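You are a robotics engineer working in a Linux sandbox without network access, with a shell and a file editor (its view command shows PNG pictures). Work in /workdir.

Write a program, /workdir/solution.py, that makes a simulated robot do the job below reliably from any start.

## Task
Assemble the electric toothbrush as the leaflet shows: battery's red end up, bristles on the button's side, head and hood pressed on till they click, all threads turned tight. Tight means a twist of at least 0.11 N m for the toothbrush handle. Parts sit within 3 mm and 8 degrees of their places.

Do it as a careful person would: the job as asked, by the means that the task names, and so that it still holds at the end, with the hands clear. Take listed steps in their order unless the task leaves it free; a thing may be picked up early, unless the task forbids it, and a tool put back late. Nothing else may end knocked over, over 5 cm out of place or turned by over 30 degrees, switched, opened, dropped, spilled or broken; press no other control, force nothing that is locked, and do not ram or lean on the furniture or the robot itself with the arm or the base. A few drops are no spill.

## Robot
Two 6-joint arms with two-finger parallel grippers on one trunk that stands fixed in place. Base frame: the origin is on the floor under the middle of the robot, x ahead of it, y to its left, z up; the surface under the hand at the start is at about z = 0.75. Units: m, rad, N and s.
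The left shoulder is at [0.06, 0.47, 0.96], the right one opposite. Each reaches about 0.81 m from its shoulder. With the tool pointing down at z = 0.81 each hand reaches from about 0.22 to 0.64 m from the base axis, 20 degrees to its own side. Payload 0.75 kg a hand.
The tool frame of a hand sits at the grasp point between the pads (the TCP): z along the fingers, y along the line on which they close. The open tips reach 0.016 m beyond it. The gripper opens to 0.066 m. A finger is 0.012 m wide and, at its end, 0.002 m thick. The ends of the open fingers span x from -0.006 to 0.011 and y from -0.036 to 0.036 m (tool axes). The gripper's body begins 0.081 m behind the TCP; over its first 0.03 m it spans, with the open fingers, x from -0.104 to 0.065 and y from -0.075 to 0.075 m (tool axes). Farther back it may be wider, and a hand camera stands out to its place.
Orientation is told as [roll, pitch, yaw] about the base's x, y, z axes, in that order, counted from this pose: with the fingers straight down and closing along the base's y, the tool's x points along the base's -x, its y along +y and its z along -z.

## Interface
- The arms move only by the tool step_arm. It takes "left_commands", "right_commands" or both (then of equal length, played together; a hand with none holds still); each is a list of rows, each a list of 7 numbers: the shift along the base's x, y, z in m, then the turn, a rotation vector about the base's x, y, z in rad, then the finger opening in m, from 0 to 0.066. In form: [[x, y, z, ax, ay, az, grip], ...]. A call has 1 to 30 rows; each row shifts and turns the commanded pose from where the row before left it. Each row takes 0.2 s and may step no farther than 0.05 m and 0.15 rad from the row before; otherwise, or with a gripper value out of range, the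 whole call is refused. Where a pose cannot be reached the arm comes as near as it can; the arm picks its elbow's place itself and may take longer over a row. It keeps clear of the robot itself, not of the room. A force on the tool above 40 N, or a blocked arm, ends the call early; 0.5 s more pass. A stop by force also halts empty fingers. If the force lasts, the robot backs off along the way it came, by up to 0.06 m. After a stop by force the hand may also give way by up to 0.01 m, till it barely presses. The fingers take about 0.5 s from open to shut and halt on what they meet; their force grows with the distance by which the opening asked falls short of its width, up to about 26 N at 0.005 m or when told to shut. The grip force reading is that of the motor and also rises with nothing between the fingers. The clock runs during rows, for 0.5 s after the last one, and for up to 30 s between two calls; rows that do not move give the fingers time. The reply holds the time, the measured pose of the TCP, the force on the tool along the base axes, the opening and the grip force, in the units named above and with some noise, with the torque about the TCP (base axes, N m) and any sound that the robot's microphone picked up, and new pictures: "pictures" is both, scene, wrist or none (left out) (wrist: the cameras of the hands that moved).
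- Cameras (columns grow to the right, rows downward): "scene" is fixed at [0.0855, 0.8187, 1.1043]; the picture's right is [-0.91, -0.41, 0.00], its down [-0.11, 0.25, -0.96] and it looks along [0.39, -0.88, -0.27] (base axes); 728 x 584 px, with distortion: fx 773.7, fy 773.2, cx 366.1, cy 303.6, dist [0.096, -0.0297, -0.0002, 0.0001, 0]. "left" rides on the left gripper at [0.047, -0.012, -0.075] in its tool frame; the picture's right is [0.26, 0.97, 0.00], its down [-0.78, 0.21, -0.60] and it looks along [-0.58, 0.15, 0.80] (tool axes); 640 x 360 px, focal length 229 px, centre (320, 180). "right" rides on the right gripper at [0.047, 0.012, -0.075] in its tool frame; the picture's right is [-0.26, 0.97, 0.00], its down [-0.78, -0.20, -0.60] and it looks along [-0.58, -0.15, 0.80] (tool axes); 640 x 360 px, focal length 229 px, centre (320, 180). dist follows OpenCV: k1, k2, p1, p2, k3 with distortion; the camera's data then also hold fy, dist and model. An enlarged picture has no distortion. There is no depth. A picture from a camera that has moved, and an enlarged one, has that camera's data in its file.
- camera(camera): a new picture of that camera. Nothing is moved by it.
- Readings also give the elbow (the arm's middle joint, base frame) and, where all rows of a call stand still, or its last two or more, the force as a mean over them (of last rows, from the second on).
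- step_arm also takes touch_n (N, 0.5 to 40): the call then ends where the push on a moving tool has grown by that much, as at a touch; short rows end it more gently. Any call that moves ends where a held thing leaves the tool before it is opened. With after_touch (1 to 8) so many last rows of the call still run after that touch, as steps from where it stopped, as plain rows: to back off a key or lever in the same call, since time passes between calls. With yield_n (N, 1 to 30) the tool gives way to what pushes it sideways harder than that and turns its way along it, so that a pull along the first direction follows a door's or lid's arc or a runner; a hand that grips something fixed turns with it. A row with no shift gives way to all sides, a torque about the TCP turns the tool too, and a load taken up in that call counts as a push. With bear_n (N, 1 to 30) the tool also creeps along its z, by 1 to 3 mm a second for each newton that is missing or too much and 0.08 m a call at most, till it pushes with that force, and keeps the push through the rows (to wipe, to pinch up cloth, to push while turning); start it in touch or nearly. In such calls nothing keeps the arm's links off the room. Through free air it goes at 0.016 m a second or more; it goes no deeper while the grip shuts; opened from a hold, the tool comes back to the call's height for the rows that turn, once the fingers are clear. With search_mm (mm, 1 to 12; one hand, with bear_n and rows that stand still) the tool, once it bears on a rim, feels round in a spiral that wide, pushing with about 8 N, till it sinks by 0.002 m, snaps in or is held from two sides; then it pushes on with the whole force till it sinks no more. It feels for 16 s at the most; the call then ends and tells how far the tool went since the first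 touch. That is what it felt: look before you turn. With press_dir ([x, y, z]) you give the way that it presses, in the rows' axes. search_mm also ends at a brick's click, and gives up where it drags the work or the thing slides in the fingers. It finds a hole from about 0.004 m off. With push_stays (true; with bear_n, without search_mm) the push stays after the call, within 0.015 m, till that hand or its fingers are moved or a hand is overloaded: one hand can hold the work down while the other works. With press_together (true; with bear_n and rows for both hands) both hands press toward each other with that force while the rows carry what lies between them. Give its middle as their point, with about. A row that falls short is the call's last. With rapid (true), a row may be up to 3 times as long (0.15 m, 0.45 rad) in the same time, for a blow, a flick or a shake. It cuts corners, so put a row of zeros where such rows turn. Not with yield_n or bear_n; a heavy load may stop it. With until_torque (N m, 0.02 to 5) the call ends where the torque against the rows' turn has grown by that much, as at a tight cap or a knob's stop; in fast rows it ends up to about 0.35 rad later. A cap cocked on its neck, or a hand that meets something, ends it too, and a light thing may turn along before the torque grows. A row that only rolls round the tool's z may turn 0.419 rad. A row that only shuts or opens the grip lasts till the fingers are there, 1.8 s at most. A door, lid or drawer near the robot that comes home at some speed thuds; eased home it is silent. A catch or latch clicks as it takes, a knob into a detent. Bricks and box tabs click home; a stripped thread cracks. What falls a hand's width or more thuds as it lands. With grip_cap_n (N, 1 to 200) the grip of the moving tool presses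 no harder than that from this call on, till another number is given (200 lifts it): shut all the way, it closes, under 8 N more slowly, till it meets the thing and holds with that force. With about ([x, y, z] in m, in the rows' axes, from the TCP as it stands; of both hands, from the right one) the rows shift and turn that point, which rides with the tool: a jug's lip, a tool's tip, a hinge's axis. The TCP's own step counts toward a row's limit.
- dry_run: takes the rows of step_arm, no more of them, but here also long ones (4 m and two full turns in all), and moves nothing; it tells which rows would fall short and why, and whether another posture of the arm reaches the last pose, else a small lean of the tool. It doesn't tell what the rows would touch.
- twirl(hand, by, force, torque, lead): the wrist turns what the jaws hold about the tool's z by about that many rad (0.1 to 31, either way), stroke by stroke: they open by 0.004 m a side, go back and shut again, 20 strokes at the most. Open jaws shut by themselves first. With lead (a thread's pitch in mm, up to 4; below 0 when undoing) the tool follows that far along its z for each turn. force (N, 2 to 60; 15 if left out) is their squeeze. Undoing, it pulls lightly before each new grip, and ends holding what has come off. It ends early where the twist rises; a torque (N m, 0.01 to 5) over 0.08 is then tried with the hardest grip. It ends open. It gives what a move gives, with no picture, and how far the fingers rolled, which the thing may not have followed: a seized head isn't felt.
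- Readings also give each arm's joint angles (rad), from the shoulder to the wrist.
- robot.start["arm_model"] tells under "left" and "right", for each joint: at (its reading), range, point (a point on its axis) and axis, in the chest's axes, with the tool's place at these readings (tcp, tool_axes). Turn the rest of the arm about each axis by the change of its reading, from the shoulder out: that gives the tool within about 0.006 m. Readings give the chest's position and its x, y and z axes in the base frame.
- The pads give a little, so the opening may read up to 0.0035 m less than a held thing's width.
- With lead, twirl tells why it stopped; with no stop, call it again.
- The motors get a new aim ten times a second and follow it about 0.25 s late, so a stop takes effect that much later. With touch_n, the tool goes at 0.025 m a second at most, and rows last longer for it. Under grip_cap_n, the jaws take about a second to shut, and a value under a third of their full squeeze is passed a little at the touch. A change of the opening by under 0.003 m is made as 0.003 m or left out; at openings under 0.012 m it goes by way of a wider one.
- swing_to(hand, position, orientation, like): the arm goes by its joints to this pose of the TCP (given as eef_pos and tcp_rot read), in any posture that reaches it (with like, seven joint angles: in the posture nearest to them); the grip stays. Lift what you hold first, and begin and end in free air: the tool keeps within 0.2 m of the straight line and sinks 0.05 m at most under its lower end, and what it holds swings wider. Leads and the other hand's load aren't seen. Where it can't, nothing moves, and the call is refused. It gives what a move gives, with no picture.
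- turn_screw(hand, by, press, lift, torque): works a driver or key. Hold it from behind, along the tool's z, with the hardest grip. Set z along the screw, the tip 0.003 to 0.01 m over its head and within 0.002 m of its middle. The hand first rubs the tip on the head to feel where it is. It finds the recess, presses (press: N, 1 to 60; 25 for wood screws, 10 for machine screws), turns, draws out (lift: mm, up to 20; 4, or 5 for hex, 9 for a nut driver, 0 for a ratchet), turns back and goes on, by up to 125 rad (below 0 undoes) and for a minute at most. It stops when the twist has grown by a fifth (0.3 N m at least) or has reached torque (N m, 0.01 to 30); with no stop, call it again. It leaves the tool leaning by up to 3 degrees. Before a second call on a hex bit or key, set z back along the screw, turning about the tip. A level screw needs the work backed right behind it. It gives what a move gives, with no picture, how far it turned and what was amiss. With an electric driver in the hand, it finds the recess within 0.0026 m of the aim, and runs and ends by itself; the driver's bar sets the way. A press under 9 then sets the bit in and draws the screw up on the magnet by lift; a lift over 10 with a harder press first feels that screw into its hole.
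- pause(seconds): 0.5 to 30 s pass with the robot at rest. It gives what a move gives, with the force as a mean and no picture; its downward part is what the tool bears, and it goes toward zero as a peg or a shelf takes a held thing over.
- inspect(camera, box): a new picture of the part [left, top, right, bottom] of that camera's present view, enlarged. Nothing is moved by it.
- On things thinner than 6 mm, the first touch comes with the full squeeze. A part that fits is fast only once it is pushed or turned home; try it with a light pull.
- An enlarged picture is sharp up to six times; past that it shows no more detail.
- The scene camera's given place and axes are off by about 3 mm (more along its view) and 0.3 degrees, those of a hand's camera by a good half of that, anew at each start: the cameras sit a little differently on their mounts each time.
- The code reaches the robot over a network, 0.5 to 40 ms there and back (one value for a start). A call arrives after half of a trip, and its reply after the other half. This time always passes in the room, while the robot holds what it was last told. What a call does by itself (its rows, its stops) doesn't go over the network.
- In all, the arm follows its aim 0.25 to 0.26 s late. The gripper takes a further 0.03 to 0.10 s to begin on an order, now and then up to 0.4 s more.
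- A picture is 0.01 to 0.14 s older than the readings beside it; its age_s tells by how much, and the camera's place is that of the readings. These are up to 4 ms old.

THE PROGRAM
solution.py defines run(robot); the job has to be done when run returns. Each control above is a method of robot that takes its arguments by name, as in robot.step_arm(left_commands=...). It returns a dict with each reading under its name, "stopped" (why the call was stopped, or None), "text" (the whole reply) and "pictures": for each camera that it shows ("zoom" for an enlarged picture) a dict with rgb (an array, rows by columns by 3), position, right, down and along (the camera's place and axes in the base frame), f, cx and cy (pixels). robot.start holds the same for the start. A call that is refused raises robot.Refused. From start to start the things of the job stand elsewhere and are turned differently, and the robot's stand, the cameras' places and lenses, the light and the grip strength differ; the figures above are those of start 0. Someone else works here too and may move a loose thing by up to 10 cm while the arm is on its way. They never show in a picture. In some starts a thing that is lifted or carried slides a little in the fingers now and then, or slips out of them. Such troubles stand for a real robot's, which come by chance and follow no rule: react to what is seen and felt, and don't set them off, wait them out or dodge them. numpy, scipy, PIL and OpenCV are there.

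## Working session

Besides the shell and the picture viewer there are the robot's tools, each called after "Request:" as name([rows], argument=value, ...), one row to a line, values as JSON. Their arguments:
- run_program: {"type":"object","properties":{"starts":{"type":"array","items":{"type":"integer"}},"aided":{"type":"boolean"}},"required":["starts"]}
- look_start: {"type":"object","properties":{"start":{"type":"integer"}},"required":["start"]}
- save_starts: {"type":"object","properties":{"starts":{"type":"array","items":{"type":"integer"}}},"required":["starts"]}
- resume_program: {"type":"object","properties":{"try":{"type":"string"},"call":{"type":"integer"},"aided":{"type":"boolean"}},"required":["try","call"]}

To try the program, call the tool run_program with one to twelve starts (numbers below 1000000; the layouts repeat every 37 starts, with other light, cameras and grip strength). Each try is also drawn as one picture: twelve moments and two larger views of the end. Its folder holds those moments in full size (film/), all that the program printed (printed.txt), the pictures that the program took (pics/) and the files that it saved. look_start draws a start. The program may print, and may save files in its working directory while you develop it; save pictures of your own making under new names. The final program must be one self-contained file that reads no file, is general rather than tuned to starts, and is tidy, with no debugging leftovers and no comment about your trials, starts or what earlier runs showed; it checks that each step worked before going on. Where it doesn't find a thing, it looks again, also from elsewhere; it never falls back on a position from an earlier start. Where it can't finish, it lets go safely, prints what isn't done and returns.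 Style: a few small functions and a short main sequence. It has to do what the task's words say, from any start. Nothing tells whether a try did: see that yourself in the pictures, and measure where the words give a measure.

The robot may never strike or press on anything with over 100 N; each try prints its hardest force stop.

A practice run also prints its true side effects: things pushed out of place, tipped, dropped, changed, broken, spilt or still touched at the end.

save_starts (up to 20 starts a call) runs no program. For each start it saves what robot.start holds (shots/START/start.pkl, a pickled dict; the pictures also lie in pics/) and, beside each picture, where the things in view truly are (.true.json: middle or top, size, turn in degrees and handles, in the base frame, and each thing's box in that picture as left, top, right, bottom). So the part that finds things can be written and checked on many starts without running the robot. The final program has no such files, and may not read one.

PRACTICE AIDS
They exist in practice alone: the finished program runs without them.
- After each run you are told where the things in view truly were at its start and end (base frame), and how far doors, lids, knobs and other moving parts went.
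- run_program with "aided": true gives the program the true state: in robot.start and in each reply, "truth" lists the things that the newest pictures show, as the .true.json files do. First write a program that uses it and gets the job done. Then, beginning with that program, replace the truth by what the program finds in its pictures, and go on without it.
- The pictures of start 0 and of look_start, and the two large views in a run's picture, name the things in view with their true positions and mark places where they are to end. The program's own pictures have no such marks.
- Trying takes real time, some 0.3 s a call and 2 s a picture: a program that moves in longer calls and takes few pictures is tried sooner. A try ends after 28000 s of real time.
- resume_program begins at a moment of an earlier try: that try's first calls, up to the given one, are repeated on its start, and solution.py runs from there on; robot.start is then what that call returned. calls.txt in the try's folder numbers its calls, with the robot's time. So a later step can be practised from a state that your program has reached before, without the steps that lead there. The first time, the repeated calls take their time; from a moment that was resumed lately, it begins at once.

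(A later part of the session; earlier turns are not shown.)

```bash
cd /workdir && cat src/k_handling.py; sed -n 1,200p src/l_build.py
```

```text
# --------------------------------------------------------- taking and putting

def grip_point(arm):
    """Where the held part's axis passes between the pads, in the tool's frame."""
    return spot(arm.hold, (PAD - spot(arm.hold)) @ arm.hold[:3, 2])


def look_at(bench, arm, name):
    """See where a thing stands to this hand."""
    support, view = sight(bench, arm, name)
    if support <= FAIR:
        raise Mishap(f"the {name} is not where it was")
    arm.trust(view)
    return view


def grips_it(arm, name):
    return 0.6 * PARTS[name].thickness < arm.gap / MM < PARTS[name].thickness + 3.5


def shut_on(arm, name):
    arm.fingers(0)
    LOG('gap', name, gap=arm.gap * 1e3, force=arm.reply[arm.side + '_grasp_force'])
    if not grips_it(arm, name):
        raise Mishap(f"the fingers missed the {name}")


def pick(bench, arm, name, hold):
    """Grip a part so that it has this pose in the tool's frame."""
    T = bench.at[name] @ inv(hold)
    arm.fingers(opening(name))
    bench.travel(arm, arm.reach(T @ lift(-STAND_OFF / MM), np.sign(postures(arm, T)[0][4])))
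    look_at(bench, arm, name)
    T, arm.hold = bench.at[name] @ inv(hold), hold
    arm.approach(T, grip_point(arm), T[:3, 2], 2.2 * MM)
    LOG('grasp', name, miss=arm.miss(T, grip_point(arm)) * 1e3, turn=offset(T, arm.T, T[:3, 3])[3:] / DEG)
    shut_on(arm, name)
    take_over(bench, arm, name)


def take_over(bench, arm, name):
    """Count a thing as held, midway between the fingers."""
    H = inv(arm.T) @ bench.at.pop(name)
    arm.hold = pose(spot(H) * (1, 0, 1), arc(H[:3, 2], H[:3, 2] * (1, 0, 1)) @ H[:3, :3])
    arm.load = name


def rise(arm, by):
    arm.glide(moved(arm.T, Z * by), pace=4 * MM)


def held(bench, arm, slide):
    """A guess for the part in the hand, which may have slid by some millimetres."""
    T = arm.T @ arm.hold
    side = unit(across(arm.T[:3, 1], T[:3, 2]))
    axes = np.stack([np.cross(side, T[:3, 2]), side, T[:3, 2]], 1)
    return Guess(T, place(arm.T, grip_point(arm)), (slide, 0.7, slide, 1, 1.5 * slide, 2), bench.shapes[arm.load], axes)


def check_load(bench, arm):
    """See how the part lies in the fingers."""
    view = bench.picture(arm, envelope(bench.shapes[arm.load], arm.T @ arm.hold))
    near, far = held(bench, arm, 1.5), held(bench, arm, 5)
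    if "foot" in bench.at:
        near.shape = far.shape = screened(near, resting(bench, "foot", bench.at["foot"], 1, 1))
    support, body = max((hunt([view], near, 2000, 4, 8) + 0.04, near), (hunt([view], far, 5000, 5, 8), far),
                        key=lambda fit: fit[0])
    LOG('load', arm.load, view, [body], support, change=offset(body.T, body.expected, body.about) * np.repeat([1e3, 1 / DEG], 3))
    if support > 0.3:
        arm.hold = inv(arm.T) @ body.T


def tool_for(arm, T):
    """The tool's pose, near its present one, that has the held part at T; round parts may be spun."""
    now = arm.T @ arm.hold
    if arm.load != "head":
        T = pose(spot(T), arc(now[:3, 2], T[:3, 2]) @ now[:3, :3])
    return T @ inv(arm.hold)


def carry(bench, arm, parts, height):
    """Bring the held part to a height over the easiest of these poses."""
    tools = parts @ inv(arm.hold)
    cost = effort(bench, arm, arm.load, tools, height)
    if np.isinf(cost.min()):
        raise Mishap(f"the {arm.load} cannot be put in its place as it is held")
    T = tools[cost.argmin()]
    bench.travel(arm, arm.reach(moved(T, Z * height), np.sign(postures(arm, T)[0][4])))
    return parts[cost.argmin()]


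def let_go(arm, spare):
    """Open the fingers and draw the hand back along them."""
    arm.steer(arm.relaxed())
    arm.load = None
    arm.fingers(arm.gap + spare * MM)
    arm.glide(arm.T @ lift(-STAND_OFF / MM), pace=4 * MM)


def put_down(bench, arm, T):
    """Set the held part on the desk at T, spun as suits the arm."""
    name = arm.load
    T = carry(bench, arm, spun(T, SPINS), 40 * MM)
    check_load(bench, arm)
    view = take_bearings(bench, arm)
    if view:
        arm.trust(view)
    goal, point = T @ inv(arm.hold), grip_point(arm)
    arm.approach(moved(goal, Z * 5 * MM), point, -Z, 4 * MM)
    arm.advance(moved(goal, -Z * 3 * MM), point, -Z, 2 * MM, give=4 * MM)
    LOG('down', name, miss=arm.miss(goal, point) * 1e3)
    bench.at[name] = T
    let_go(arm, 14)
    look_at(bench, arm, name)


def unload(bench, arm):
    """Set the held part down wherever that is easy."""
    for upright in (True, False):
        for _, T in zip(range(15), resting_places(bench, arm.load, upright)):
            if effort(bench, arm, arm.load, spun(T, SPINS) @ inv(arm.hold), 40 * MM).min() < 4:
                return put_down(bench, arm, T)
    raise Mishap(f"there is no place to put the {arm.load} down")


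def move(bench, name, T, arm, hold):
    LOG('move', name, to=spot(T) * 1e3, axis=T[:3, 2], tilt=np.arctan2(-hold[0, 2], -hold[2, 2]) / DEG, left=arm.mirror < 0)
    pick(bench, arm, name, hold)
    rise(arm, 40 * MM)
    put_down(bench, arm, T)


def direct_grip(bench, name):
    """The best way to take a part to the toothbrush at once, and the efforts at both ends."""
    take, put = efforts(bench, name, bench.at[name]), efforts(bench, name, *destination(bench, name))
    return choose_grip(bench, name, take, put), take, put


def hindrances(bench, name, others):
    """For each of the other parts that is near, about what this one would cost without it."""
    axis = place(bench.at[name], core(bench.shapes[name]))
    for other in sorted(others):
        apart = distance(bench.group([other]).solids, axis).min()
        T = bench.at.pop(other)
        (cost, _, _), take, _ = direct_grip(bench, name)
        bench.at[other] = T
        yield min(cost + 0.5, take.min() + 7 + 20 * apart, 12 + 20 * apart if apart < 0.08 else np.inf), other


def improve(bench, name, cost, take, put, others):
    """Move a part that is hard to get, or one of the others that hinders it. Gives the one moved, if any was worth it."""
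    detour, *way_round = choose_stopover(bench, name, take, put)
    for promise, other in sorted([(detour + 2 * (name == "head"), name), *hindrances(bench, name, others)]):
        if promise < cost - 1.5:
            first, *how = (detour, *way_round) if other == name else choose_stopover(
                bench, other, efforts(bench, other, bench.at[other]), shun=name)
            if np.isfinite(first):
                move(bench, other, *how)
                return other


def plan_grip(bench, name):
    """The arm and the hold that take a part to the toothbrush; things are moved first where there is no good one."""
    if name not in bench.at:
        raise Mishap(f"the {name} is not to be found")
    changes = []
    while True:
        (cost, arm, hold), take, put = direct_grip(bench, name)
        LOG('grip', name, cost=min(cost, 99), tilt=np.arctan2(-hold[0, 2], -hold[2, 2]) / DEG, left=arm.mirror < 0, take=min(take.min(), 99))
        if cost < 4.5 or len(changes) == 3 or None in changes:
            break
        changes.append(improve(bench, name, cost, take, put, set(bench.at) & set(HOMES) - {name, *changes}))
    if np.isinf(cost):
        raise Mishap(f"the {name} cannot be brought to the toothbrush")
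    return arm, hold


# ----------------------------------------------------- building the toothbrush

BUTTON = np.array([0, -13.8, 76.5]) * MM
SCREWED_HOME, PITCH, TIGHT = 24, 2.5, 0.22


def joint_region(bench, name, T):
    """Points round the lower end of a part at T and round the toothbrush below it."""
    stack = bench.shapes["foot"]
    low = min(spot(T)[2] - DESK, stack.height) - 35 * MM - 0.7 * SHAPES[name].height
    return np.vstack([envelope(SHAPES[name], T, high=65 * MM), envelope(stack, bench.at["foot"], low)])


def stand_by(bench, arm, name, T, near=0.2):
    """Let the other hand's camera watch a part at T and the toothbrush, from the side."""
    own = unit(across(place(arm.T, arm.mount[:3, 3]) - spot(bench.at["foot"]), Z))
    front = -bench.at["foot"][:3, 1] * (name == "head")
    bench.watch(bench.other(arm), joint_region(bench, name, T), near, near + 0.13,
                lambda d: (unit(d) @ front - 4 * norm(d) - 2 * unit(d)[:, 2] ** 2
                           - 3 * np.abs(np.abs(unit(across(d, Z)) @ own) - 0.45)), ["foot"])


def see_joint(bench, arm, name, part):
    """Fit a part and the toothbrush together, in both hands' pictures. Gives the part's support."""
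    for _ in range(2):
        part.T, base = part.expected, resting(bench, "foot", bench.at["foot"], 2, 0.1)
        views = [bench.picture(a, joint_region(bench, name, part.T)) for a in (arm, bench.other(arm))]
        if None in views:
            raise Mishap("the toothbrush is out of sight")
        supports = match_pair(views, part, base, views[0] if arm.load else base)
        if supports[1] > 0.27 and views[0].support > 0.25:
            break
        LOG('misfit', name, views[0], [part, base], [*supports, views[0].support])
    else:
        raise Mishap("the toothbrush is not where it was")
    if name == "head":
        respin(views, part)
    LOG('joint', name, views[0], [part, base], supports)
    LOG('joint', name, views[1], [part, base], supports, change=offset(part.T, part.expected, part.about) * np.repeat([1e3, 1 / DEG], 3), off=(spot(part.T) - spot(base.T)) * 1e3, tilt=part.T[:2, 2] / DEG, spin=rotvec((inv(base.T) @ part.T)[:3, :3])[2] / DEG)
    arm.trust(views[0])
    bench.at["foot"] = base.T
    if name == "head":
        any(find_button(bench, view) for view in views)
    return supports[0]


def measure(bench, arm):
    """See how the held part stands to the toothbrush."""
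    for _ in range(2):
        part = held(bench, arm, 1.5)
        if see_joint(bench, arm, arm.load, part) > (0.19 if arm.load == "battery" else 0.27):
            arm.hold = inv(arm.T) @ part.T
            return
        check_load(bench, arm)
    raise Mishap(f"the {arm.load} is not to be seen in the hand")


def on_toothbrush(bench, T):
    """How high (mm) a part at T is on the toothbrush, or None if it is not on it."""
    x, y, z = spot(inv(bench.at["foot"]) @ T)
    if np.hypot(x, y) < 8 * MM and 0 < z < bench.shapes["foot"].height and T[2, 2] > 0.9:
        return z / MM


def tip_height(arm):
    return (spot(arm.T @ arm.hold)[2] - DESK) / MM


def over_axis(bench, arm, height):
    """The tool's pose that has the held part upright on the toothbrush's axis; the hood makes way for the bristles."""
    aside = -3 * Y * (arm.load == "hood" and height > 140)
    return tool_for(arm, bench.at["foot"] @ pose((aside + height * Z) * MM))


def misalignment(bench, arm, height):
    """How far the held part's lower end is off the toothbrush's axis (mm), and how far it is turned amiss (degrees)."""
    T, tip = over_axis(bench, arm, height), spot(arm.hold)
    return norm(arm.miss(T, tip)[:2]) / MM, norm(offset(T, arm.T, tip)[3:] * (1, 1, 0.7)) / DEG


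def hover(bench, arm, height):
    """Bring the held part's lower end down to this height over the toothbrush, by sight."""
    for _ in range(5):
        measure(bench, arm)
        if max(misalignment(bench, arm, height)) < 1.8 and abs(tip_height(arm) - height) < 4:
            return
        arm.approach(over_axis(bench, arm, height), spot(arm.hold), -Z, 2 * MM)


def sink(bench, arm, height):
    """Lower the held part to this height, more firmly while it is seen to be centred. Tells whether it got there."""
    for give in (6, 8, 10):
        arm.advance(over_axis(bench, arm, height), spot(arm.hold), -Z, 2.5 * MM, give * MM, 1.1 * MM)
        measure(bench, arm)
        aside, askew = misalignment(bench, arm, height)
        if arm.clicked or tip_height(arm) < height + 2.7:
            return arm.clicked or arm.load != "head" or askew < 3
        if aside > 1.2:
            break
    return False


def thread_on(bench, arm):
    """Get the held part down onto the toothbrush, from stop to stop; where it catches, lift it and aim anew."""
    (first, *stops), caught = PARTS[arm.load].stops, []
    for _ in range(5):
        if on_toothbrush(bench, arm.T @ arm.hold) is None:
            hover(bench, arm, first)
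        else:
            measure(bench, arm)
        if all(tip_height(arm) < height or sink(bench, arm, height) for height in stops):
            return
        LOG('caught', arm.load, at=tip_height(arm), amiss=misalignment(bench, arm, 0))
        caught.append(tip_height(arm))
        rise(arm, (first + 10 - tip_height(arm)) * MM)
        if arm.load == "hood" and len(caught) > 1 and min(caught) > first - 14:
            arm.hold = end_for_end("hood", arm.hold)
            raise Mishap("the hood seems to be upside down")
    raise Mishap(f"the {arm.load} does not go on")


def press_home(arm):
    """Press the held part down, harder and harder, till it clicks."""
    T, part, force = arm.T, PARTS[arm.load], 6
    while not arm.clicked and force <= part.press and tip_height(arm) > part.seat - 8:
        before = tip_height(arm)
        arm.steer(arm.bear(arm.reach(moved(T, Z * (arm.T - T)[2, 3])) + arm.sag, force, spot(arm.hold)))
        LOG('press', arm.load, f=force, tip=tip_height(arm), F=arm.reply[arm.side + '_force'], gap=arm.gap * 1e3, side=(arm.T - T)[:2, 3] * 1e3)
        force += 3 * (tip_height(arm) > before - 1)


def see_seat(bench, arm, name, height):
    """The pose of a part that is expected on the toothbrush at about this height."""
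    T = bench.at["foot"] @ lift(height)
    part = Guess(T, spot(T), (1.5, 1.5, 3, 1, 1, 4), SHAPES[name])
    if see_joint(bench, arm, name, part) < 0.25 or on_toothbrush(bench, part.T) is None:
        raise Mishap(f"the {name} is not on the toothbrush")
    return part.T


def clasp(bench, arm, height, roll):
    """The tool's pose on the toothbrush's axis with the fingers straight down, and the wrist at this roll."""
    T = pose(spot(bench.at["foot"], height * MM), TOOL_DOWN)
    return spun(T, roll - arm.mirror * arm.reach(T, 1)[5])


def wrist_arm(bench):
    return min(bench.free_arms(), key=lambda arm: screwing_effort(arm, spot(bench.at["foot"])))


def go_above(bench, arm, roll):
    arm.fingers(opening("handle"))
    bench.travel(arm, arm.reach(clasp(bench, arm, 155, roll), 1))


def grip_handle(bench, arm):
    """Grip the handle from above, clear of its button."""
    T = clasp(bench, arm, bench.built["handle"] + 80, arm.mirror * arm.q[5])
    arm.approach(T, PAD * Z, -Z, 1.5 * MM)
    LOG('clasp', '', miss=arm.miss(T, PAD * Z) * 1e3, tilt=arm.T[:2, 2] / DEG)
    shut_on(arm, "handle")
    if arm.gap < 21.5 * MM:
        raise Mishap("the handle is gripped amiss")


def twist_handle(bench, arm, by, force):
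    """Grip the handle, push it down with this force and turn it."""
    grip_handle(bench, arm)
    arm.steer(arm.push(force) + ROLL * arm.mirror * by)
    LOG('twisted', '', F=arm.reply[arm.side + '_force'], z=(arm.T[2, 3] - DESK) * 1e3)
    let_go(arm, 16)


def see_handle(bench, arm):
    """Note how high the handle sits on the foot. Gives how far (mm) it has yet to go down."""
    height = bench.built.pop("handle")
    bench.note_seat("foot", 0)
    try:
        height = max(on_toothbrush(bench, see_seat(bench, arm, "handle", height)), SCREWED_HOME)
    finally:
        bench.note_seat("handle", height)
    return height - SCREWED_HOME


def screw_down(bench):
    """Screw the handle down, pushing so that the desk holds the foot."""
    arm, force, left = wrist_arm(bench), 20, np.inf
    go_above(bench, arm, -2.6)
    stand_by(bench, arm, "handle", bench.at["foot"] @ lift(60), near=0.28)
    for _ in range(7):
        before, left = left, see_handle(bench, arm)
        if left < 0.5 or before < 1.5 and left < 1.2:
            return bench.note_seat("handle", SCREWED_HOME)
        force = min(force + 5 * (before - left < 1), 30)
        twist_handle(bench, arm, min(2 * np.pi * left / PITCH + 1.2, 5.2), force)
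        go_above(bench, arm, -2.6 if left > 1.5 else -1)
    raise Mishap("the handle does not screw down")
```

```bash
cd /workdir && sed -n 200,400p src/l_build.py; cat src/m_main.py dev/dbg.py
```

```text
def side_grips(bench, arm, poses):
    """The tool's poses for a level grip on the foot at each of its poses, and their efforts."""
    tools = spun(poses[..., None, None, :, :], SPINS[::2]) @ inv(holding(np.array([90, -90]) * DEG, 12, 6))[:, None]
    tools = tools.reshape(*poses.shape[:-2], -1, 4, 4)
    return tools, effort(bench, arm, "foot", tools, 0)


def meeting_posture(bench, arm):
    """A posture that holds the toothbrush up, over the desk, where the other hand can get at its foot."""
    here, points = spot(bench.at["foot"]), bench.area(0.05)
    points = np.vstack([here, points[surely_on_desk(bench, points, 0)]])
    points = np.vstack([points + Z * height * MM for height in (90, 125)])
    q = from_above(arm, points, SCREWED_HOME + 80, -1)
    easiest = np.sort(np.minimum(side_grips(bench, bench.other(arm), pose(points))[1], 5))[:, :4]
    cost = awkwardness(q) + easiest.mean(1) + 5 * norm(points - here)
    cost[~(bench.clearance(arm, q, WIDE, ["foot"]) > 0.02) | (bench.room(points, ["foot"]) < 0.04)] = np.inf
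    LOG('meet', '', cost=cost.min(), at=points[cost.argmin()], here=here)
    if not cost.min() < 6:
        raise Mishap("there is no room to hold the toothbrush with both hands")
    return q[cost.argmin()]


def grip_foot(bench, arm):
    """Let the other hand grip the foot of the toothbrush that this arm holds up."""
    helper = bench.other(arm)
    tools, cost = side_grips(bench, helper, arm.T @ arm.hold)
    q = postures(helper, tools)[0]
    cost[~(bench.between_arms(helper, q) > 0)] = np.inf
    best = cost.argmin()
    if np.isinf(cost[best]):
        raise Mishap("the other hand cannot get at the foot")
    hold = inv(tools[best]) @ arm.T @ arm.hold
    helper.fingers(52 * MM)
    bench.travel(helper, helper.reach(tools[best] @ lift(-STAND_OFF / MM), np.sign(q[best, 4])))
    body = held(bench, arm, 3)
    view = bench.picture(helper, envelope(body.shape, body.T, high=70 * MM))
    support = 0 if view is None else match([view], body)
    LOG('foot', '', view, [body], support, change=offset(body.T, body.expected, body.about) * np.repeat([1e3, 1 / DEG], 3))
    if support < FAIR:
        raise Mishap("the toothbrush is not to be seen in the hand")
    helper.trust(view)
    arm.hold, T = inv(arm.T) @ body.T, body.T @ inv(hold)
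    helper.approach(T, spot(hold, 12 * MM), T[:3, 2], 1.5 * MM)
    helper.fingers(0)
    LOG('footgrip', '', miss=helper.miss(T, spot(hold, 12 * MM)) * 1e3, gap=helper.gap * 1e3)
    if not 26 * MM < helper.gap < 36 * MM:
        raise Mishap("the fingers missed the foot")


def wrench(arm, idle):
    """Turn the handle in small steps till it takes the twist that is sought, beyond that of the idle wrist."""
    twists = [0]
    for _ in range(70):
        twists.append(arm.twist(0.02 if twists[-1] > 0.07 else 0.05, 1) - idle)
        if np.mean(twists[-2:]) > TIGHT:
            LOG('tight', '', twists, idle=idle)
            return
    raise Mishap("the handle does not get tight")


def tighten(bench):
    """Lift the toothbrush, hold its foot with the other hand, turn the handle tight and stand it down again."""
    arm, site = wrist_arm(bench), bench.at["foot"]
    meeting = meeting_posture(bench, arm)
    go_above(bench, arm, -1)
    look_at(bench, arm, "foot")
    grip_handle(bench, arm)
    take_over(bench, arm, "foot")
    rise(arm, 40 * MM)
    bench.travel(arm, meeting)
    idle = arm.twist(0.3, 8)
    try:
        grip_foot(bench, arm)
        KEEP(bench, 'both')
        wrench(arm, idle)
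    finally:
        let_go(bench.other(arm), 22)
    put_down(bench, arm, site)


def find_button(bench, view):
    """Tells whether the view shows the whole button; if so, the foot's -y is made to point to it."""
    base = spot(bench.at["foot"])
    sides = bearing(view.T[:3, 3] - base) + np.arange(-62, 63) * DEG
    points = base + norm(BUTTON[:2]) * heading(sides)[:, None] + Z * (BUTTON[2] + np.arange(-6, 7)[:, None] * MM)
    u, v, seen = view.pixels(view.project(points))
    redness = view.tone[v, u, 1] / view.tone[v, u, 0]
    teal = (seen & (redness < np.percentile(redness, 75) - 0.1)).sum(1)
    side = sides @ teal / max(teal.sum(), 1)
    LOG('button', '', count=teal.sum(), width=(teal > 3).sum(), at=side / DEG, off=(side - sides[62]) / DEG)
    near = np.abs(sides - side) < 25 * DEG
    whole = (37 < (teal > 3).sum() < 53 and teal.sum() < 1.1 * teal[near].sum()
             and abs(side - sides[62]) < 38 * DEG and seen[near].all())
    if whole:
        bench.at["foot"] = pose(base, spin(Z, side + np.pi / 2))
    return whole


def turn_button(bench, side):
    """Turn the toothbrush on the desk till its button points to this side."""
    arm = wrist_arm(bench)
    for roll in (0, 1, -1, 1.9, -1.9, 2.8, -2.8, 0.5, -0.5, 1.45, -1.45, 2.35, -2.35):
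        go_above(bench, arm, roll)
        if find_button(bench, look_at(bench, arm, "foot")):
            break
    else:
        raise Mishap("the button is not to be seen")
    by = wrap(bearing(-bench.at["foot"][:3, 1]) - side)
    if abs(by) > 10 * DEG:
        go_above(bench, arm, -by / 2)
        look_at(bench, arm, "foot")
        twist_handle(bench, arm, by, -np.inf)
        bench.at["foot"] = spun(bench.at["foot"], -by)


def see_button(bench, front):
    """Look at the toothbrush from this side to see exactly where its button points. Tells whether it points there."""
    arm = min(bench.free_arms(), key=lambda arm: angle(across(arm.shoulder - spot(bench.at["foot"]), Z), front))
    region = envelope(bench.shapes["foot"], bench.at["foot"], 40 * MM, 110 * MM)
    bench.watch(arm, region, 0.14, 0.26, lambda d: 5 * unit(across(d, Z)) @ front + unit(d) @ front, ["foot"])
    return find_button(bench, look_at(bench, arm, "foot")) and angle(-bench.at["foot"][:3, 1], front) < 20 * DEG


def face_button(bench, arm, hold):
    """Turn the button to where the bristles of a head in this hold go best; with the head in hand, only check it."""
    T, height = destination(bench, "head")
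    fronts = -spun(T, SPINS)[:, :3, 1]
    cost = np.minimum(effort(bench, arm, "head", spun(T, SPINS) @ inv(hold), height), 9) + 2 * np.maximum(fronts[:, 0], 0)
    front = fronts[0 if arm.load else sum(np.roll(cost, k) for k in (-1, 0, 0, 1)).argmin()]
    for _ in range(3):
        if not arm.load:
            turn_button(bench, bearing(front))
        if see_button(bench, front):
            return
    raise Mishap("the button does not face the right way")


def fetch(bench, name):
    """Get a part into a hand and over the toothbrush. Gives that arm."""
    arm = bench.holder(name)
    arm, hold = (arm, arm.hold) if arm else plan_grip(bench, name)
    seated = not arm.load and on_toothbrush(bench, bench.at[name])
    if name == "head" and not seated:
        face_button(bench, arm, hold)
    if not arm.load:
        pick(bench, arm, name, hold)
        KEEP(bench, name + '_held')
        if not seated:
            rise(arm, 40 * MM)
    if not seated:
        T, height = destination(bench, name)
        carry(bench, arm, spun(T, SPINS[:1 if name == "head" else None]), height)
        arm.clicked = bench.other(arm).clicked = False
    return arm


def accept(bench, arm, name):
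    """Count a part that was left on the toothbrush as built in, if it sits in its place."""
    part = PARTS[name]
    bench.at[name] = bench.at["foot"] @ lift(part.seat)
    T = bench.at[name] = see_seat(bench, arm, name, part.seat)
    if on_toothbrush(bench, T) < part.seat + 2.5 and (arm.clicked or bench.other(arm).clicked or not part.press):
        del bench.at[name]
        bench.note_seat(name, part.seat)
        if name == "head" and angle(T[:3, 1], bench.at["foot"][:3, 1]) > 9 * DEG:
            raise Defeat("the head has clicked in with its bristles beside the button")


def fit_part(bench, name):
    """Put a part on the toothbrush, and see that it sits in its place."""
    for _ in range(3):
        if name in bench.built:
            return
        arm = fetch(bench, name)
        stand_by(bench, arm, name, bench.at["foot"] @ lift((PARTS[name].stops[0] + PARTS[name].seat) / 2))
        check_load(bench, arm)
        KEEP(bench, name + '_brought')
        thread_on(bench, arm)
        press_home(arm)
        bench.at[name] = arm.T @ arm.hold
        let_go(arm, 22)
        accept(bench, arm, name)
    if name not in bench.built:
        raise Mishap(f"the {name} does not go home")


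def place_foot(bench):
    """Stand the foot where both arms can work on it, with all that is on it if it has fallen over."""
    bench.site = choose_site(bench)
    if lies(bench.at["foot"]):
        examine(bench, "foot")
        move(bench, "foot", bench.site, *plan_grip(bench, "foot"))
    elif bench.site is not None:
        (cost, arm, hold), _, _ = direct_grip(bench, "foot")
        if np.isfinite(cost):
            move(bench, "foot", bench.site, arm, hold)


# ------------------------------------------------------------------- the job

def withdraw(bench, arm):
    """Get a hand away from things after a mishap; it keeps a part that it still holds."""
    name = arm.load
    if name:
        arm.fingers(0)
        down = "foot" in bench.at and (on_toothbrush(bench, arm.T @ arm.hold) or np.inf) < PARTS[name].stops[-1] + 2.7
        if grips_it(arm, name) and not down:
            clear = 40 * MM if name == "foot" else bench.shapes["foot"].height + 25 * MM
            with contextlib.suppress(Mishap):
                rise(arm, np.clip(clear - tip_height(arm) * MM, MM, 0.12))
            return
        bench.at[name] = arm.T @ arm.hold
    if name or bench.clearance(arm, arm.q, arm.gap) < 20 * MM:
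        let_go(arm, 16)


def look_on_toothbrush(bench, name):
    """See whether a part has stayed on the toothbrush."""
    arm = wrist_arm(bench)
    T = bench.at[name] = bench.at["foot"] @ lift(PARTS[name].seat)
    bench.watch(arm, joint_region(bench, name, T), 0.18, 0.28, lambda d: -2 * unit(d)[:, 2], ["foot", name])
    stand_by(bench, arm, name, T)
    try:
        accept(bench, arm, name)
    except Mishap:
        del bench.at[name]


def take_stock(bench):
    """Find everything anew."""
    last = {name: T for name, T in bench.at.items() if name in HOMES}
    above = [name for name, T in last.items() if norm((spot(T) - spot(bench.at.get("foot", pose())))[:2]) < 12 * MM]
    views = survey(bench)
    SAVE(bench, views)
    for name in above:
        bench.unexplored = 0.04
        look_on_toothbrush(bench, name)
    loose = [name for name in SEARCH_ORDER if name not in {**bench.built, **bench.at} and not bench.holder(name)]
    find_parts(bench, loose, views, {name: last[name] for name in last.keys() - above})


def recover(bench, keep):
    """Get the hands clear, find everything anew, and put down what is held unless it is to be kept."""
    for arm in bench.arms:
        withdraw(bench, arm)
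    take_stock(bench)
    for arm in bench.arms:
        if arm.load not in (None, keep):
            unload(bench, arm)
    if not any(arm.load for arm in bench.arms) and ("handle" not in bench.built or lies(bench.at["foot"])):
        place_foot(bench)


def persevere(bench, step, *names):
    """Do a step; after a mishap, take stock and try it again. Tells whether it got done."""
    for bench.mishaps in range(7):
        try:
            if bench.mishaps:
                recover(bench, keep=names[0] if names and bench.mishaps % 2 else None)
            step(bench, *names)
            return True
        except Defeat as defeat:
            print(f"Giving up: {defeat}")
            break
        except Exception as mishap:
            TRACE(bench, mishap)
            print(f"Mishap: {mishap}")
    return False


def clear_hands(bench):
    """Set down what is still held, and take the hands away from the work."""
    for arm in bench.arms:
        for step in (withdraw, unload, park):
                if arm.load or step is not unload:
                    step(bench, arm)


SEARCH_ORDER = ("ring", "battery", "handle", "head", "hood")
STEPS = [("finding the parts", take_stock), ("standing the foot", place_foot),
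         ("putting the battery in", fit_part, "battery"), ("putting the handle on", fit_part, "handle"),
         ("screwing the handle down", screw_down), ("tightening the handle", tighten),
         ("putting the ring on", fit_part, "ring"),
         ("pressing the head on", fit_part, "head"), ("pressing the hood on", fit_part, "hood")]


def run(robot):
    bench = Bench(robot)
    left = list(STEPS)
    while left and persevere(bench, *left[0][1:]):
        del left[0]
    clear_hands(bench)
    print("Not done: " + ", ".join(step[0] for step in left) if left else "The toothbrush is assembled.")
import pickle, glob, json, sys, time
np.set_printoptions(precision=3, suppress=True, linewidth=200)
def bright(rgb): return np.clip((rgb[:,:,::-1]/max(np.percentile(rgb,98),20))**.75*255,0,255).astype('uint8').copy()
def overlay(view,items,zoom=1,im=None,r=12):
    im=bright(view.rgb) if im is None else im
    im[view.free==0,0]=90
    if zoom!=1: im=cv2.resize(im,None,fx=zoom,fy=zoom,interpolation=cv2.INTER_CUBIC)
    for shape,T in items:
        _,uv,n,seen=(a[0] for a in trace(view,shape,T[None]))
        if seen.sum()==0: continue
        miss,clear=view.nearest_edges(uv[seen],n[seen],2.5)
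        for p,m,c in zip(uv[seen],miss,clear):
            cv2.circle(im,tuple(np.round(((p+.5)*zoom-.5)*16).astype(int).tolist()),r,(0,255,0) if c>.25 and abs(m)<1.5 else (0,0,255),-1,cv2.LINE_AA,4)
    return im
def tile(ims,cols,path,size=None):
    if size: ims=[cv2.resize(i,None,fx=min(size[0]/i.shape[1],size[1]/i.shape[0]),fy=min(size[0]/i.shape[1],size[1]/i.shape[0]),interpolation=cv2.INTER_AREA) for i in ims]
    H=max(i.shape[0] for i in ims); W=max(i.shape[1] for i in ims)
    ims=[np.pad(i,((0,H-i.shape[0]),(0,W-i.shape[1]),(0,0))) for i in ims]; ims+=[ims[0]*0]*(-len(ims)%cols)
    cv2.imwrite(path,np.vstack([np.hstack(ims[i:i+cols]) for i in range(0,len(ims),cols)]))
NAMES={'toothbrush leaflet':'leaflet','battery board':'battery board','brush head board':'head board','toothbrush foot':'foot','toothbrush battery':'battery','toothbrush handle':'handle','colour ring':'ring','brush head':'head','toothbrush hood':'hood'}
def truth(s):
    th={}
    for c in ('scene','left','right'):
        for t in json.load(open(f'/workdir/shots/{s%37}/pics/000_{c}.true.json'))['things']: 
            if t['name'] in NAMES: th[NAMES[t['name']]]=t
    return th
def tpose(t): return pose([*t['centre'][:2],t['centre'][2]-t['size'][2]/2],turn(Z*t['yaw']*DEG))
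read=lambda r,h: pose(r[h+'_eef_pos'],Rotation.from_euler('xyz',r[h+'_tcp_rot']).as_matrix()@TOOL_DOWN)
def freeze(v): return {k:x for k,x in v.__dict__.items() if k not in('tone','maps','unclaimed')}
def thaw(d):
    T=d['T']; v=View(dict(rgb=d['rgb'],f=d['f'],cx=d['centre'][0]+.5,cy=d['centre'][1]+.5,position=T[:3,3],right=T[:3,0],down=T[:3,1],along=T[:3,2]),d.get('white'))
    v.__dict__.update({k:x for k,x in d.items() if k not in('grain',)}); return v
def grid_near(c,r,s): return grid((c[0]-r,c[0]+r),(c[1]-r,c[1]+r),s)
MAXCALLS=1000
class Stop(BaseException): pass
class Counted:
    def __init__(s,robot): s.r=robot; s.n=0; s.Refused=robot.Refused; s.start=robot.start
    def __getattr__(s,k):
        f=getattr(s.r,k)
        def g(**a):
            s.n+=1
            if s.n>MAXCALLS: raise Stop('too many calls')
            s.last=f(**a); return s.last
        return g
View.__getstate__=freeze
View.__setstate__=lambda s,d: s.__dict__.update(thaw(d).__dict__)
import copyreg, traceback
def _pk(o): return dict(o.__dict__)
def keep(bench,tag):
    r=bench.robot; d=dict(at=bench.at,scene_fix=bench.scene_fix,n=r.n,more={k:v for k,v in bench.__dict__.items() if k not in('robot','arms','shapes','at','scene_fix','fixed','dbg')},
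        arms=[{k:(v if k!='sightings' else [dict(T=x.T,reading=x.reading,q=x.q,certainty=x.certainty,white=getattr(x,'white',150)) for x in v]) for k,v in a.__dict__.items() if k not in('robot','lens','reply')}|{'lens':freeze(a.lens)} for a in bench.arms])
    pickle.dump(d,open(f'keep_{tag}.pkl','wb')); say(f'[{tag} @{r.n} t={time.process_time():.0f} {__import__("resource").getrusage(0).ru_maxrss//1024}MB]')
def restore(robot,path):
    import types
    d=pickle.load(open(path,'rb')); b=Bench.__new__(Bench); b.robot=robot; b.shapes=dict(SHAPES); b.at=d['at']; b.scene_fix=d['scene_fix']; b.unexplored=0; b.mishaps=0; b.arms=[]; b.__dict__.update(d['more']); robot.n=d['n']
    for x in d['arms']:
        a=Arm.__new__(Arm); a.white=160; a.__dict__.update(x); a.robot=robot; a.lens=thaw(x['lens']); a.sightings=[types.SimpleNamespace(**s) for s in x['sightings']]; a.note(robot.start); b.arms.append(a)
    if not hasattr(b,'built'): b.built={'foot':0}
    for a in b.arms: a.__dict__.setdefault('clicked',False); a.__dict__.setdefault('knows_fingers',True)
    if len(b.built)>1: b.note_seat(*list(b.built.items())[-1])
    return b
def guarded(f):
    def run(robot):
        try: f(Counted(robot))
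        except BaseException as e: print('EXC',repr(e)[:300],[(t.name,t.lineno) for t in traceback.extract_tb(e.__traceback__)[-5:]])
    return run
def save_views(path,views,extra=None): pickle.dump(([freeze(v) for v in views],extra),open(path,'wb'))
def load_views(path):
    V,x=pickle.load(open(path,'rb')); return [thaw(v) for v in V],x
PICS=[]; QUIET=set()
def LOG(tag,name,view=None,bodies=(),value=None,**kw):
    if view is not None and not isinstance(view,View): view,value=None,view
    f=lambda v: np.round(np.array(v,float),2 if np.abs(v).max()<1.001 else 1).tolist()
    if view is not None:
        n=len(PICS); PICS.append(1)
        im=overlay(view,[(b.shape,b.T) for b in bodies],r=14); cv2.putText(im,f'{n} {tag} {name}',(5,20),0,.7,(0,255,255),2); cv2.imwrite(f'v{n:03d}.jpg',im)
        pickle.dump((freeze(view),[(b.T,b.expected) for b in bodies]),open(f'v{n:03d}.pkl','wb'))
    open('log.txt','a').write(' '.join([str(len(PICS)-1) if view is not None else '-',tag,name]+([str(f(value))] if value is not None else [])+[f'{k}={f(v)}'.replace(' ','') for k,v in kw.items()])+'\n')

_adv=Arm.advance
def _advance(s,T,point,way,*a,**k):
    L=[]; f=s.shift
    def sh(*x,**y):
        f(*x,**y); m=s.miss(T,point)*1e3; L.append(f'{m@way:.1f}/{norm(across(m,way)):.1f}')
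    s.shift=sh
    try: return _adv(s,T,point,way,*a,**k)
    finally: del s.shift; open('log.txt','a').write('   adv '+' '.join(L)+'\n')
Arm.advance=_advance
_act=Arm.act
def _act2(s,control,aim,**k):
    try: return _act(s,control,aim,**k)
    finally:
        x={a:b for a,b in s.reply.items() if not a.startswith(('left','right','chest','time_s','text','pictures','truth','stops so')) and b}
        if x: open('log.txt','a').write(f'   !{s.robot.n} {control} {x}\n')
Arm.act=_act2
def peek(bench,arm,tag,low=0,high=.2):
    st=bench.shapes['foot']; v=bench.picture(arm,place(bench.at['foot'],np.array([(x,y,z) for x in(-.02,.02) for y in(-.02,.02) for z in(low,high)])))
    LOG(tag,'',v,[])
def true_now(bench,*names):
    r=bench.robot.camera(camera='scene'); open('log.txt','a').write('   truth '+str([(NAMES[t['name']],t['centre'],t['yaw'],t['tilt']) for t in r['truth'] if NAMES.get(t['name']) in names])+'\n')

def say(*a): open('log.txt','a').write('   '+' '.join(str(x) for x in a)+'\n')
def which(robot): return min(range(37),key=lambda s: sum(norm(np.array(t['centre'])-truth(s).get(NAMES[t['name']],t)['centre']) for t in robot.start.get('truth',[]) if t['name'] in NAMES and 'board' in t['name'] or 'leaflet' in t['name']))
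def tail(r): return r['text'].split('chest axes')[-1][62:500].replace('\n',' ')
def resume(robot):
    import os
    q=np.r_[tuple(np.delete(robot.start[s+'_joint angles'],2) for s in('left','right'))]; best=[]
    for f in sorted(glob.glob('/workdir/runs/*/keep_*.pkl'),key=os.path.getmtime,reverse=True)[:200]:
        d=pickle.load(open(f,'rb'))
        best.append((np.abs(np.r_[d['arms'][0]['q'],d['arms'][1]['q']]-q).sum()+len(best)*1e-6,f))
    e,f=min(best); print('from',f[14:],round(e,3)); return restore(robot,f)

KEEP=keep
def true_all(bench,tag):
    r=bench.robot.camera(camera='scene')
    if 'truth' in r: say('TRUTH',tag,' '.join(f"{NAMES[t['name']]}{[round(c*1e3) for c in t['centre']]}y{t['yaw']:.0f}t{t['tilt']}".replace(' ','') for t in r['truth'] if NAMES.get(t['name']) in PARTS))

def SAVE(bench,views): save_views(f'views{bench.robot.n}.pkl',views,bench.at)
def TRACE(bench,e):
    say('MISHAP',f'@{bench.robot.n}',repr(e)[:200],' '.join(f'{t.name}:{t.lineno}' for t in traceback.extract_tb(e.__traceback__)[1:][-6:])); true_all(bench,'mishap'); keep(bench,f'm{bench.robot.n}')
    bench.total=getattr(bench,'total',0)+1
    if bench.total>=LIMIT or not isinstance(e,Mishap) and bench.total>=2: raise Stop('enough')
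LIMIT=3
def steps(bench,first=0,last=99):
    for k,(what,*step) in enumerate(STEPS):
        if first<=k<=last:
            bench.step=k
            if k: keep(bench,f's{k}')
            print(f'{k}@{bench.robot.n}',end=' ')
            if not persevere(bench,*step): print('FAILED',what); break
            true_all(bench,what)
            if k==0: say('AT',{n:(spot(T,SHAPES[n].height/2)*1e3).round().astype(int).tolist() for n,T in bench.at.items() if n in PARTS})
    else: print('DONE')
    keep(bench,'end'); clear_hands(bench)
```

```bash
cd /workdir && ls runs | tail -20; cat dev/l.sh dev/show.sh dev/ed.py; grep -v '^   adv' runs/057_*1028*/log.txt | sed -n '/meet/,$p' | cut -c1-220 | head -80
```

```text
053_start124
053_start125
053_start126
053_start127
054_start125
055_start1016
055_start1017
055_start1018
055_start1019
055_start1020
055_start1021
056_start1019
057_start1022
057_start1023
057_start1024
057_start1025
057_start1026
057_start1027
057_start1028
057_start1029
#!/bin/bash
# brief log: l.sh run [pattern]
cd /workdir; for d in runs/$1*; do echo "== $d"; grep -v "adv " $d/log.txt | awk '!/joint/ || /change/' | grep -E "${2:-MISHAP|caught|move |grip |stopped|twist|snap|thud|crack}" | cut -c1-${3:-200}; done
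#!/bin/bash
# show.sh run cols n1 n2 ... : tile logged views
cd /workdir; python3 - "$@" <<'EOF2'
import sys,cv2,glob,numpy as np
run=glob.glob('runs/'+sys.argv[1]+'*')[0]; cols=int(sys.argv[2]); ns=[int(a) for a in sys.argv[3:]]
fs=[f'{run}/v{n:03d}.jpg' for n in ns] if ns else sorted(glob.glob(run+'/v*.jpg'))
W=min(1500//cols,728); ims=[cv2.imread(f) for f in fs]; ims=[cv2.resize(i,(W,W*9//16),interpolation=cv2.INTER_AREA) for i in ims]; ims+=[ims[0]*0]*(-len(ims)%cols)
cv2.imwrite('tmp/a.png',np.vstack([np.hstack(ims[i:i+cols]) for i in range(0,len(ims),cols)]))
EOF2
def sub(f,a,b,cnt=1):
    f='/workdir/src/'+f if '/' not in f else f
    s=open(f).read(); assert a in s,(f,a); open(f,'w').write(s.replace(a,b,cnt))
def cut(f,a,b,new):
    f='/workdir/src/'+f if '/' not in f else f
    s=open(f).read(); i=s.index(a); j=s.index(b,i) if b else len(s); open(f,'w').write(s[:i]+new+s[j:])
- meet  cost=1.5 at=[0.46,0.15,0.88] here=[0.37,0.03,0.75]
47 sight foot [0.7]
- drop foot 0.0
- clasp  miss=[1.0,-0.9,1.4] tilt=[-0.41,0.17]
- gap handle gap=23.9 force=29.8
48 foot  0.36 change=[5.0,-0.2,4.5,1.0,-27.5,-1.9]
- footgrip  miss=[4.1,-2.8,0.8] gap=23.0
   MISHAP @414 Mishap('the fingers missed the foot') tighten:2101 grip_foot:2075
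   TRUTH mishap foot[508,147,881]y88t29 battery[502,146,892]y-97t29 ring[401,-91,770]y-93t0 handle[479,145,933]y-54t29 head[397,-151,790]y-93t0 hood[394,-210,800]y-93t0
   [m415 @415 t=242 803MB]
- refused left q=[1.2,0.3,1.6,-0.7,1.5,-1.4] to=[1.2,0.8,0.8,-0.6,1.6,-2.6]
- landmark leaflet 0.52 at=[603.8,40.3,750.7]
- landmark boards [0.66, 0.59] at=[[430.4,186.3,749.3],[397.8,-152.3,749.4]]
- landmark foot 0.42 at=[487.6,-41.7,766.1]
- edge  0.79 y=-365.0 front=-257.0
- find ring 0.72 at=[401.6,-92.7,769.1] axis=[0.0,-0.0,1.0]
- find ring 0.17 at=[412.1,-63.7,754.1] axis=[0.0,0.0,1.0]
- find head 0.66 at=[398.2,-152.6,789.4] axis=[0.0,-0.0,1.0]
- find head 0.3 at=[430.5,-36.1,759.3] axis=[-0.97,0.26,-0.01]
- find head 0.29 at=[413.6,-34.3,762.1] axis=[0.85,-0.53,-0.01]
- find head 0.27 at=[458.9,-52.6,759.5] axis=[0.99,-0.14,-0.06]
- find head 0.27 at=[426.4,259.9,756.1] axis=[0.99,-0.11,-0.1]
- find head 0.25 at=[478.9,-62.4,757.1] axis=[-0.95,0.32,-0.03]
- find head 0.17 at=[440.9,255.5,751.9] axis=[-0.95,0.3,0.03]
- find head 0.16 at=[472.6,217.7,748.9] axis=[0.05,-0.99,0.09]
- find head 0.15 at=[511.2,-268.4,755.0] axis=[0.05,0.99,0.15]
- find head 0.15 at=[465.9,149.3,754.7] axis=[0.09,0.98,0.16]
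- find hood 0.65 at=[394.7,-212.5,799.1] axis=[0.0,-0.0,1.0]
- find hood 0.37 at=[481.7,164.1,760.0] axis=[0.07,1.0,-0.06]
- find hood 0.36 at=[480.9,160.0,760.7] axis=[-0.05,-1.0,0.04]
- find hood 0.35 at=[483.5,199.5,758.8] axis=[0.08,1.0,-0.06]
- find hood 0.35 at=[483.2,195.2,758.9] axis=[-0.08,-1.0,0.05]
- find hood 0.24 at=[458.4,-50.8,760.8] axis=[1.0,-0.08,-0.0]
- find hood 0.23 at=[411.0,-45.8,759.2] axis=[-0.99,0.15,-0.04]
- find hood 0.22 at=[501.2,-54.9,762.1] axis=[-0.9,0.43,0.08]
- find hood 0.21 at=[504.0,-49.3,766.9] axis=[0.93,-0.36,-0.02]
- find hood 0.21 at=[464.4,-21.3,761.2] axis=[0.99,-0.14,0.07]
- find hood 0.21 at=[421.3,-41.6,761.4] axis=[1.0,-0.06,0.0]
49 sight ring [0.72]
- drop ring -0.0
- respin  [0.6, 0.42] by=0.0
50 sight head [0.6]
- drop head 0.0
51 sight hood [0.72]
- drop hood 0.0
- site  here=[0.49,-0.04,0.77] cost=inf best=[0.36,0.03,0.75] there=0.18
52 sight foot [0.62]
- drop foot 1.8
- grip foot cost=1.8 tilt=62.0 left=0.0 take=0.12
- move foot to=[363.8,34.8,750.0] axis=[0.0,0.0,1.0] tilt=62.0 left=0.0
53 sight foot [0.62]
- drop foot 1.2
- grasp foot miss=[-0.34,-0.08,-0.61] turn=[-0.65,0.44,-0.26]
- gap foot gap=26.0 force=30.4
- refused right q=[1.0,0.8,1.4,-0.4,0.6,-1.2] to=[1.0,0.5,1.9,0.1,-0.4,-0.1]
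54 load foot 0.62 change=[-0.6,-0.2,-1.3,0.6,0.0,-0.0]
- down foot miss=[-0.3,-1.5,1.2]
55 sight foot [0.63]
- drop foot -0.0
- meet  cost=1.4 at=[0.36,0.14,0.88] here=[0.36,0.04,0.75]
56 sight foot [0.69]
- drop foot -0.0
- clasp  miss=[0.11,-0.58,0.3] tilt=[-0.13,0.18]
- gap handle gap=23.6 force=30.3
57 foot  0.63 change=[0.7,-0.3,-0.1,-1.9,0.5,0.0]
- footgrip  miss=[-0.3,-1.3,1.4] gap=32.5
   [both @560 t=329 869MB]
- tight  [0.0, 0.15, 0.18, 0.15, 0.17, 0.21, 0.19, 0.21, 0.2, 0.22, 0.19, 0.2, 0.2, 0.24, 0.23] idle=0.01
58 load foot 0.66 change=[1.4,2.0,0.5,0.6,-1.1,-0.2]
- down foot miss=[0.4,1.1,-0.0]
59 sight foot [0.71]
- drop foot -0.0
   TRUTH tightening the handle foot[363,36,768]y44t0 ring[401,-91,770]y-93t0 handle[363,36,828]y-110t0 head[397,-151,790]y-93t0 hood[394,-210,800]y-93t0
   [s6 @601 t=331 869MB]
- grip ring cost=1.6 tilt=20.0 left=0.0 take=0.12
60 sight ring [0.69]
- drop ring -0.0
- grasp ring miss=[0.6,1.4,0.9] turn=[-0.51,0.46,0.12]
- gap ring gap=15.4 force=29.8
   [ring_held @628 t=333 869MB]
```

```bash
cd /workdir && sed -n 385,425p runs/057_start1028/calls.txt | cut -c1-200; grep -n "!4[0-3][0-9]" runs/057_start1028/log.txt; dev/show.sh 057_start1028 2 47 48 57 58
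```

```text
385 539.1 s step_arm
386 541.8 s step_arm
387 543.0 s swing_to
388 543.9 s step_arm
389 544.8 s step_arm
390 545.7 s step_arm
391 546.6 s step_arm
392 547.5 s step_arm
393 548.4 s step_arm
394 549.3 s step_arm
395 550.2 s step_arm
396 551.5 s step_arm
397 553.7 s swing_to
398 555.2 s swing_to
399 555.4 s inspect
400 559.4 s step_arm
401 560.3 s step_arm
402 561.2 s step_arm
403 562.2 s step_arm
404 563.1 s step_arm
405 564.0 s step_arm
406 564.9 s step_arm
407 565.9 s step_arm
408 566.8 s step_arm
409 567.7 s step_arm
410 569.3 s step_arm
411 570.2 s step_arm
412 571.3 s step_arm
413 575.0 s step_arm
414 575.2 s camera
415 576.2 s step_arm
416 577.2 s step_arm
417 578.3 s step_arm
418 582.0 s step_arm
419 582.9 s step_arm
420 584.0 s step_arm
421 587.9 s step_arm
422 589.2 s step_arm
423 591.2 s swing_to
424 593.2 s swing_to
425 593.4 s camera
```

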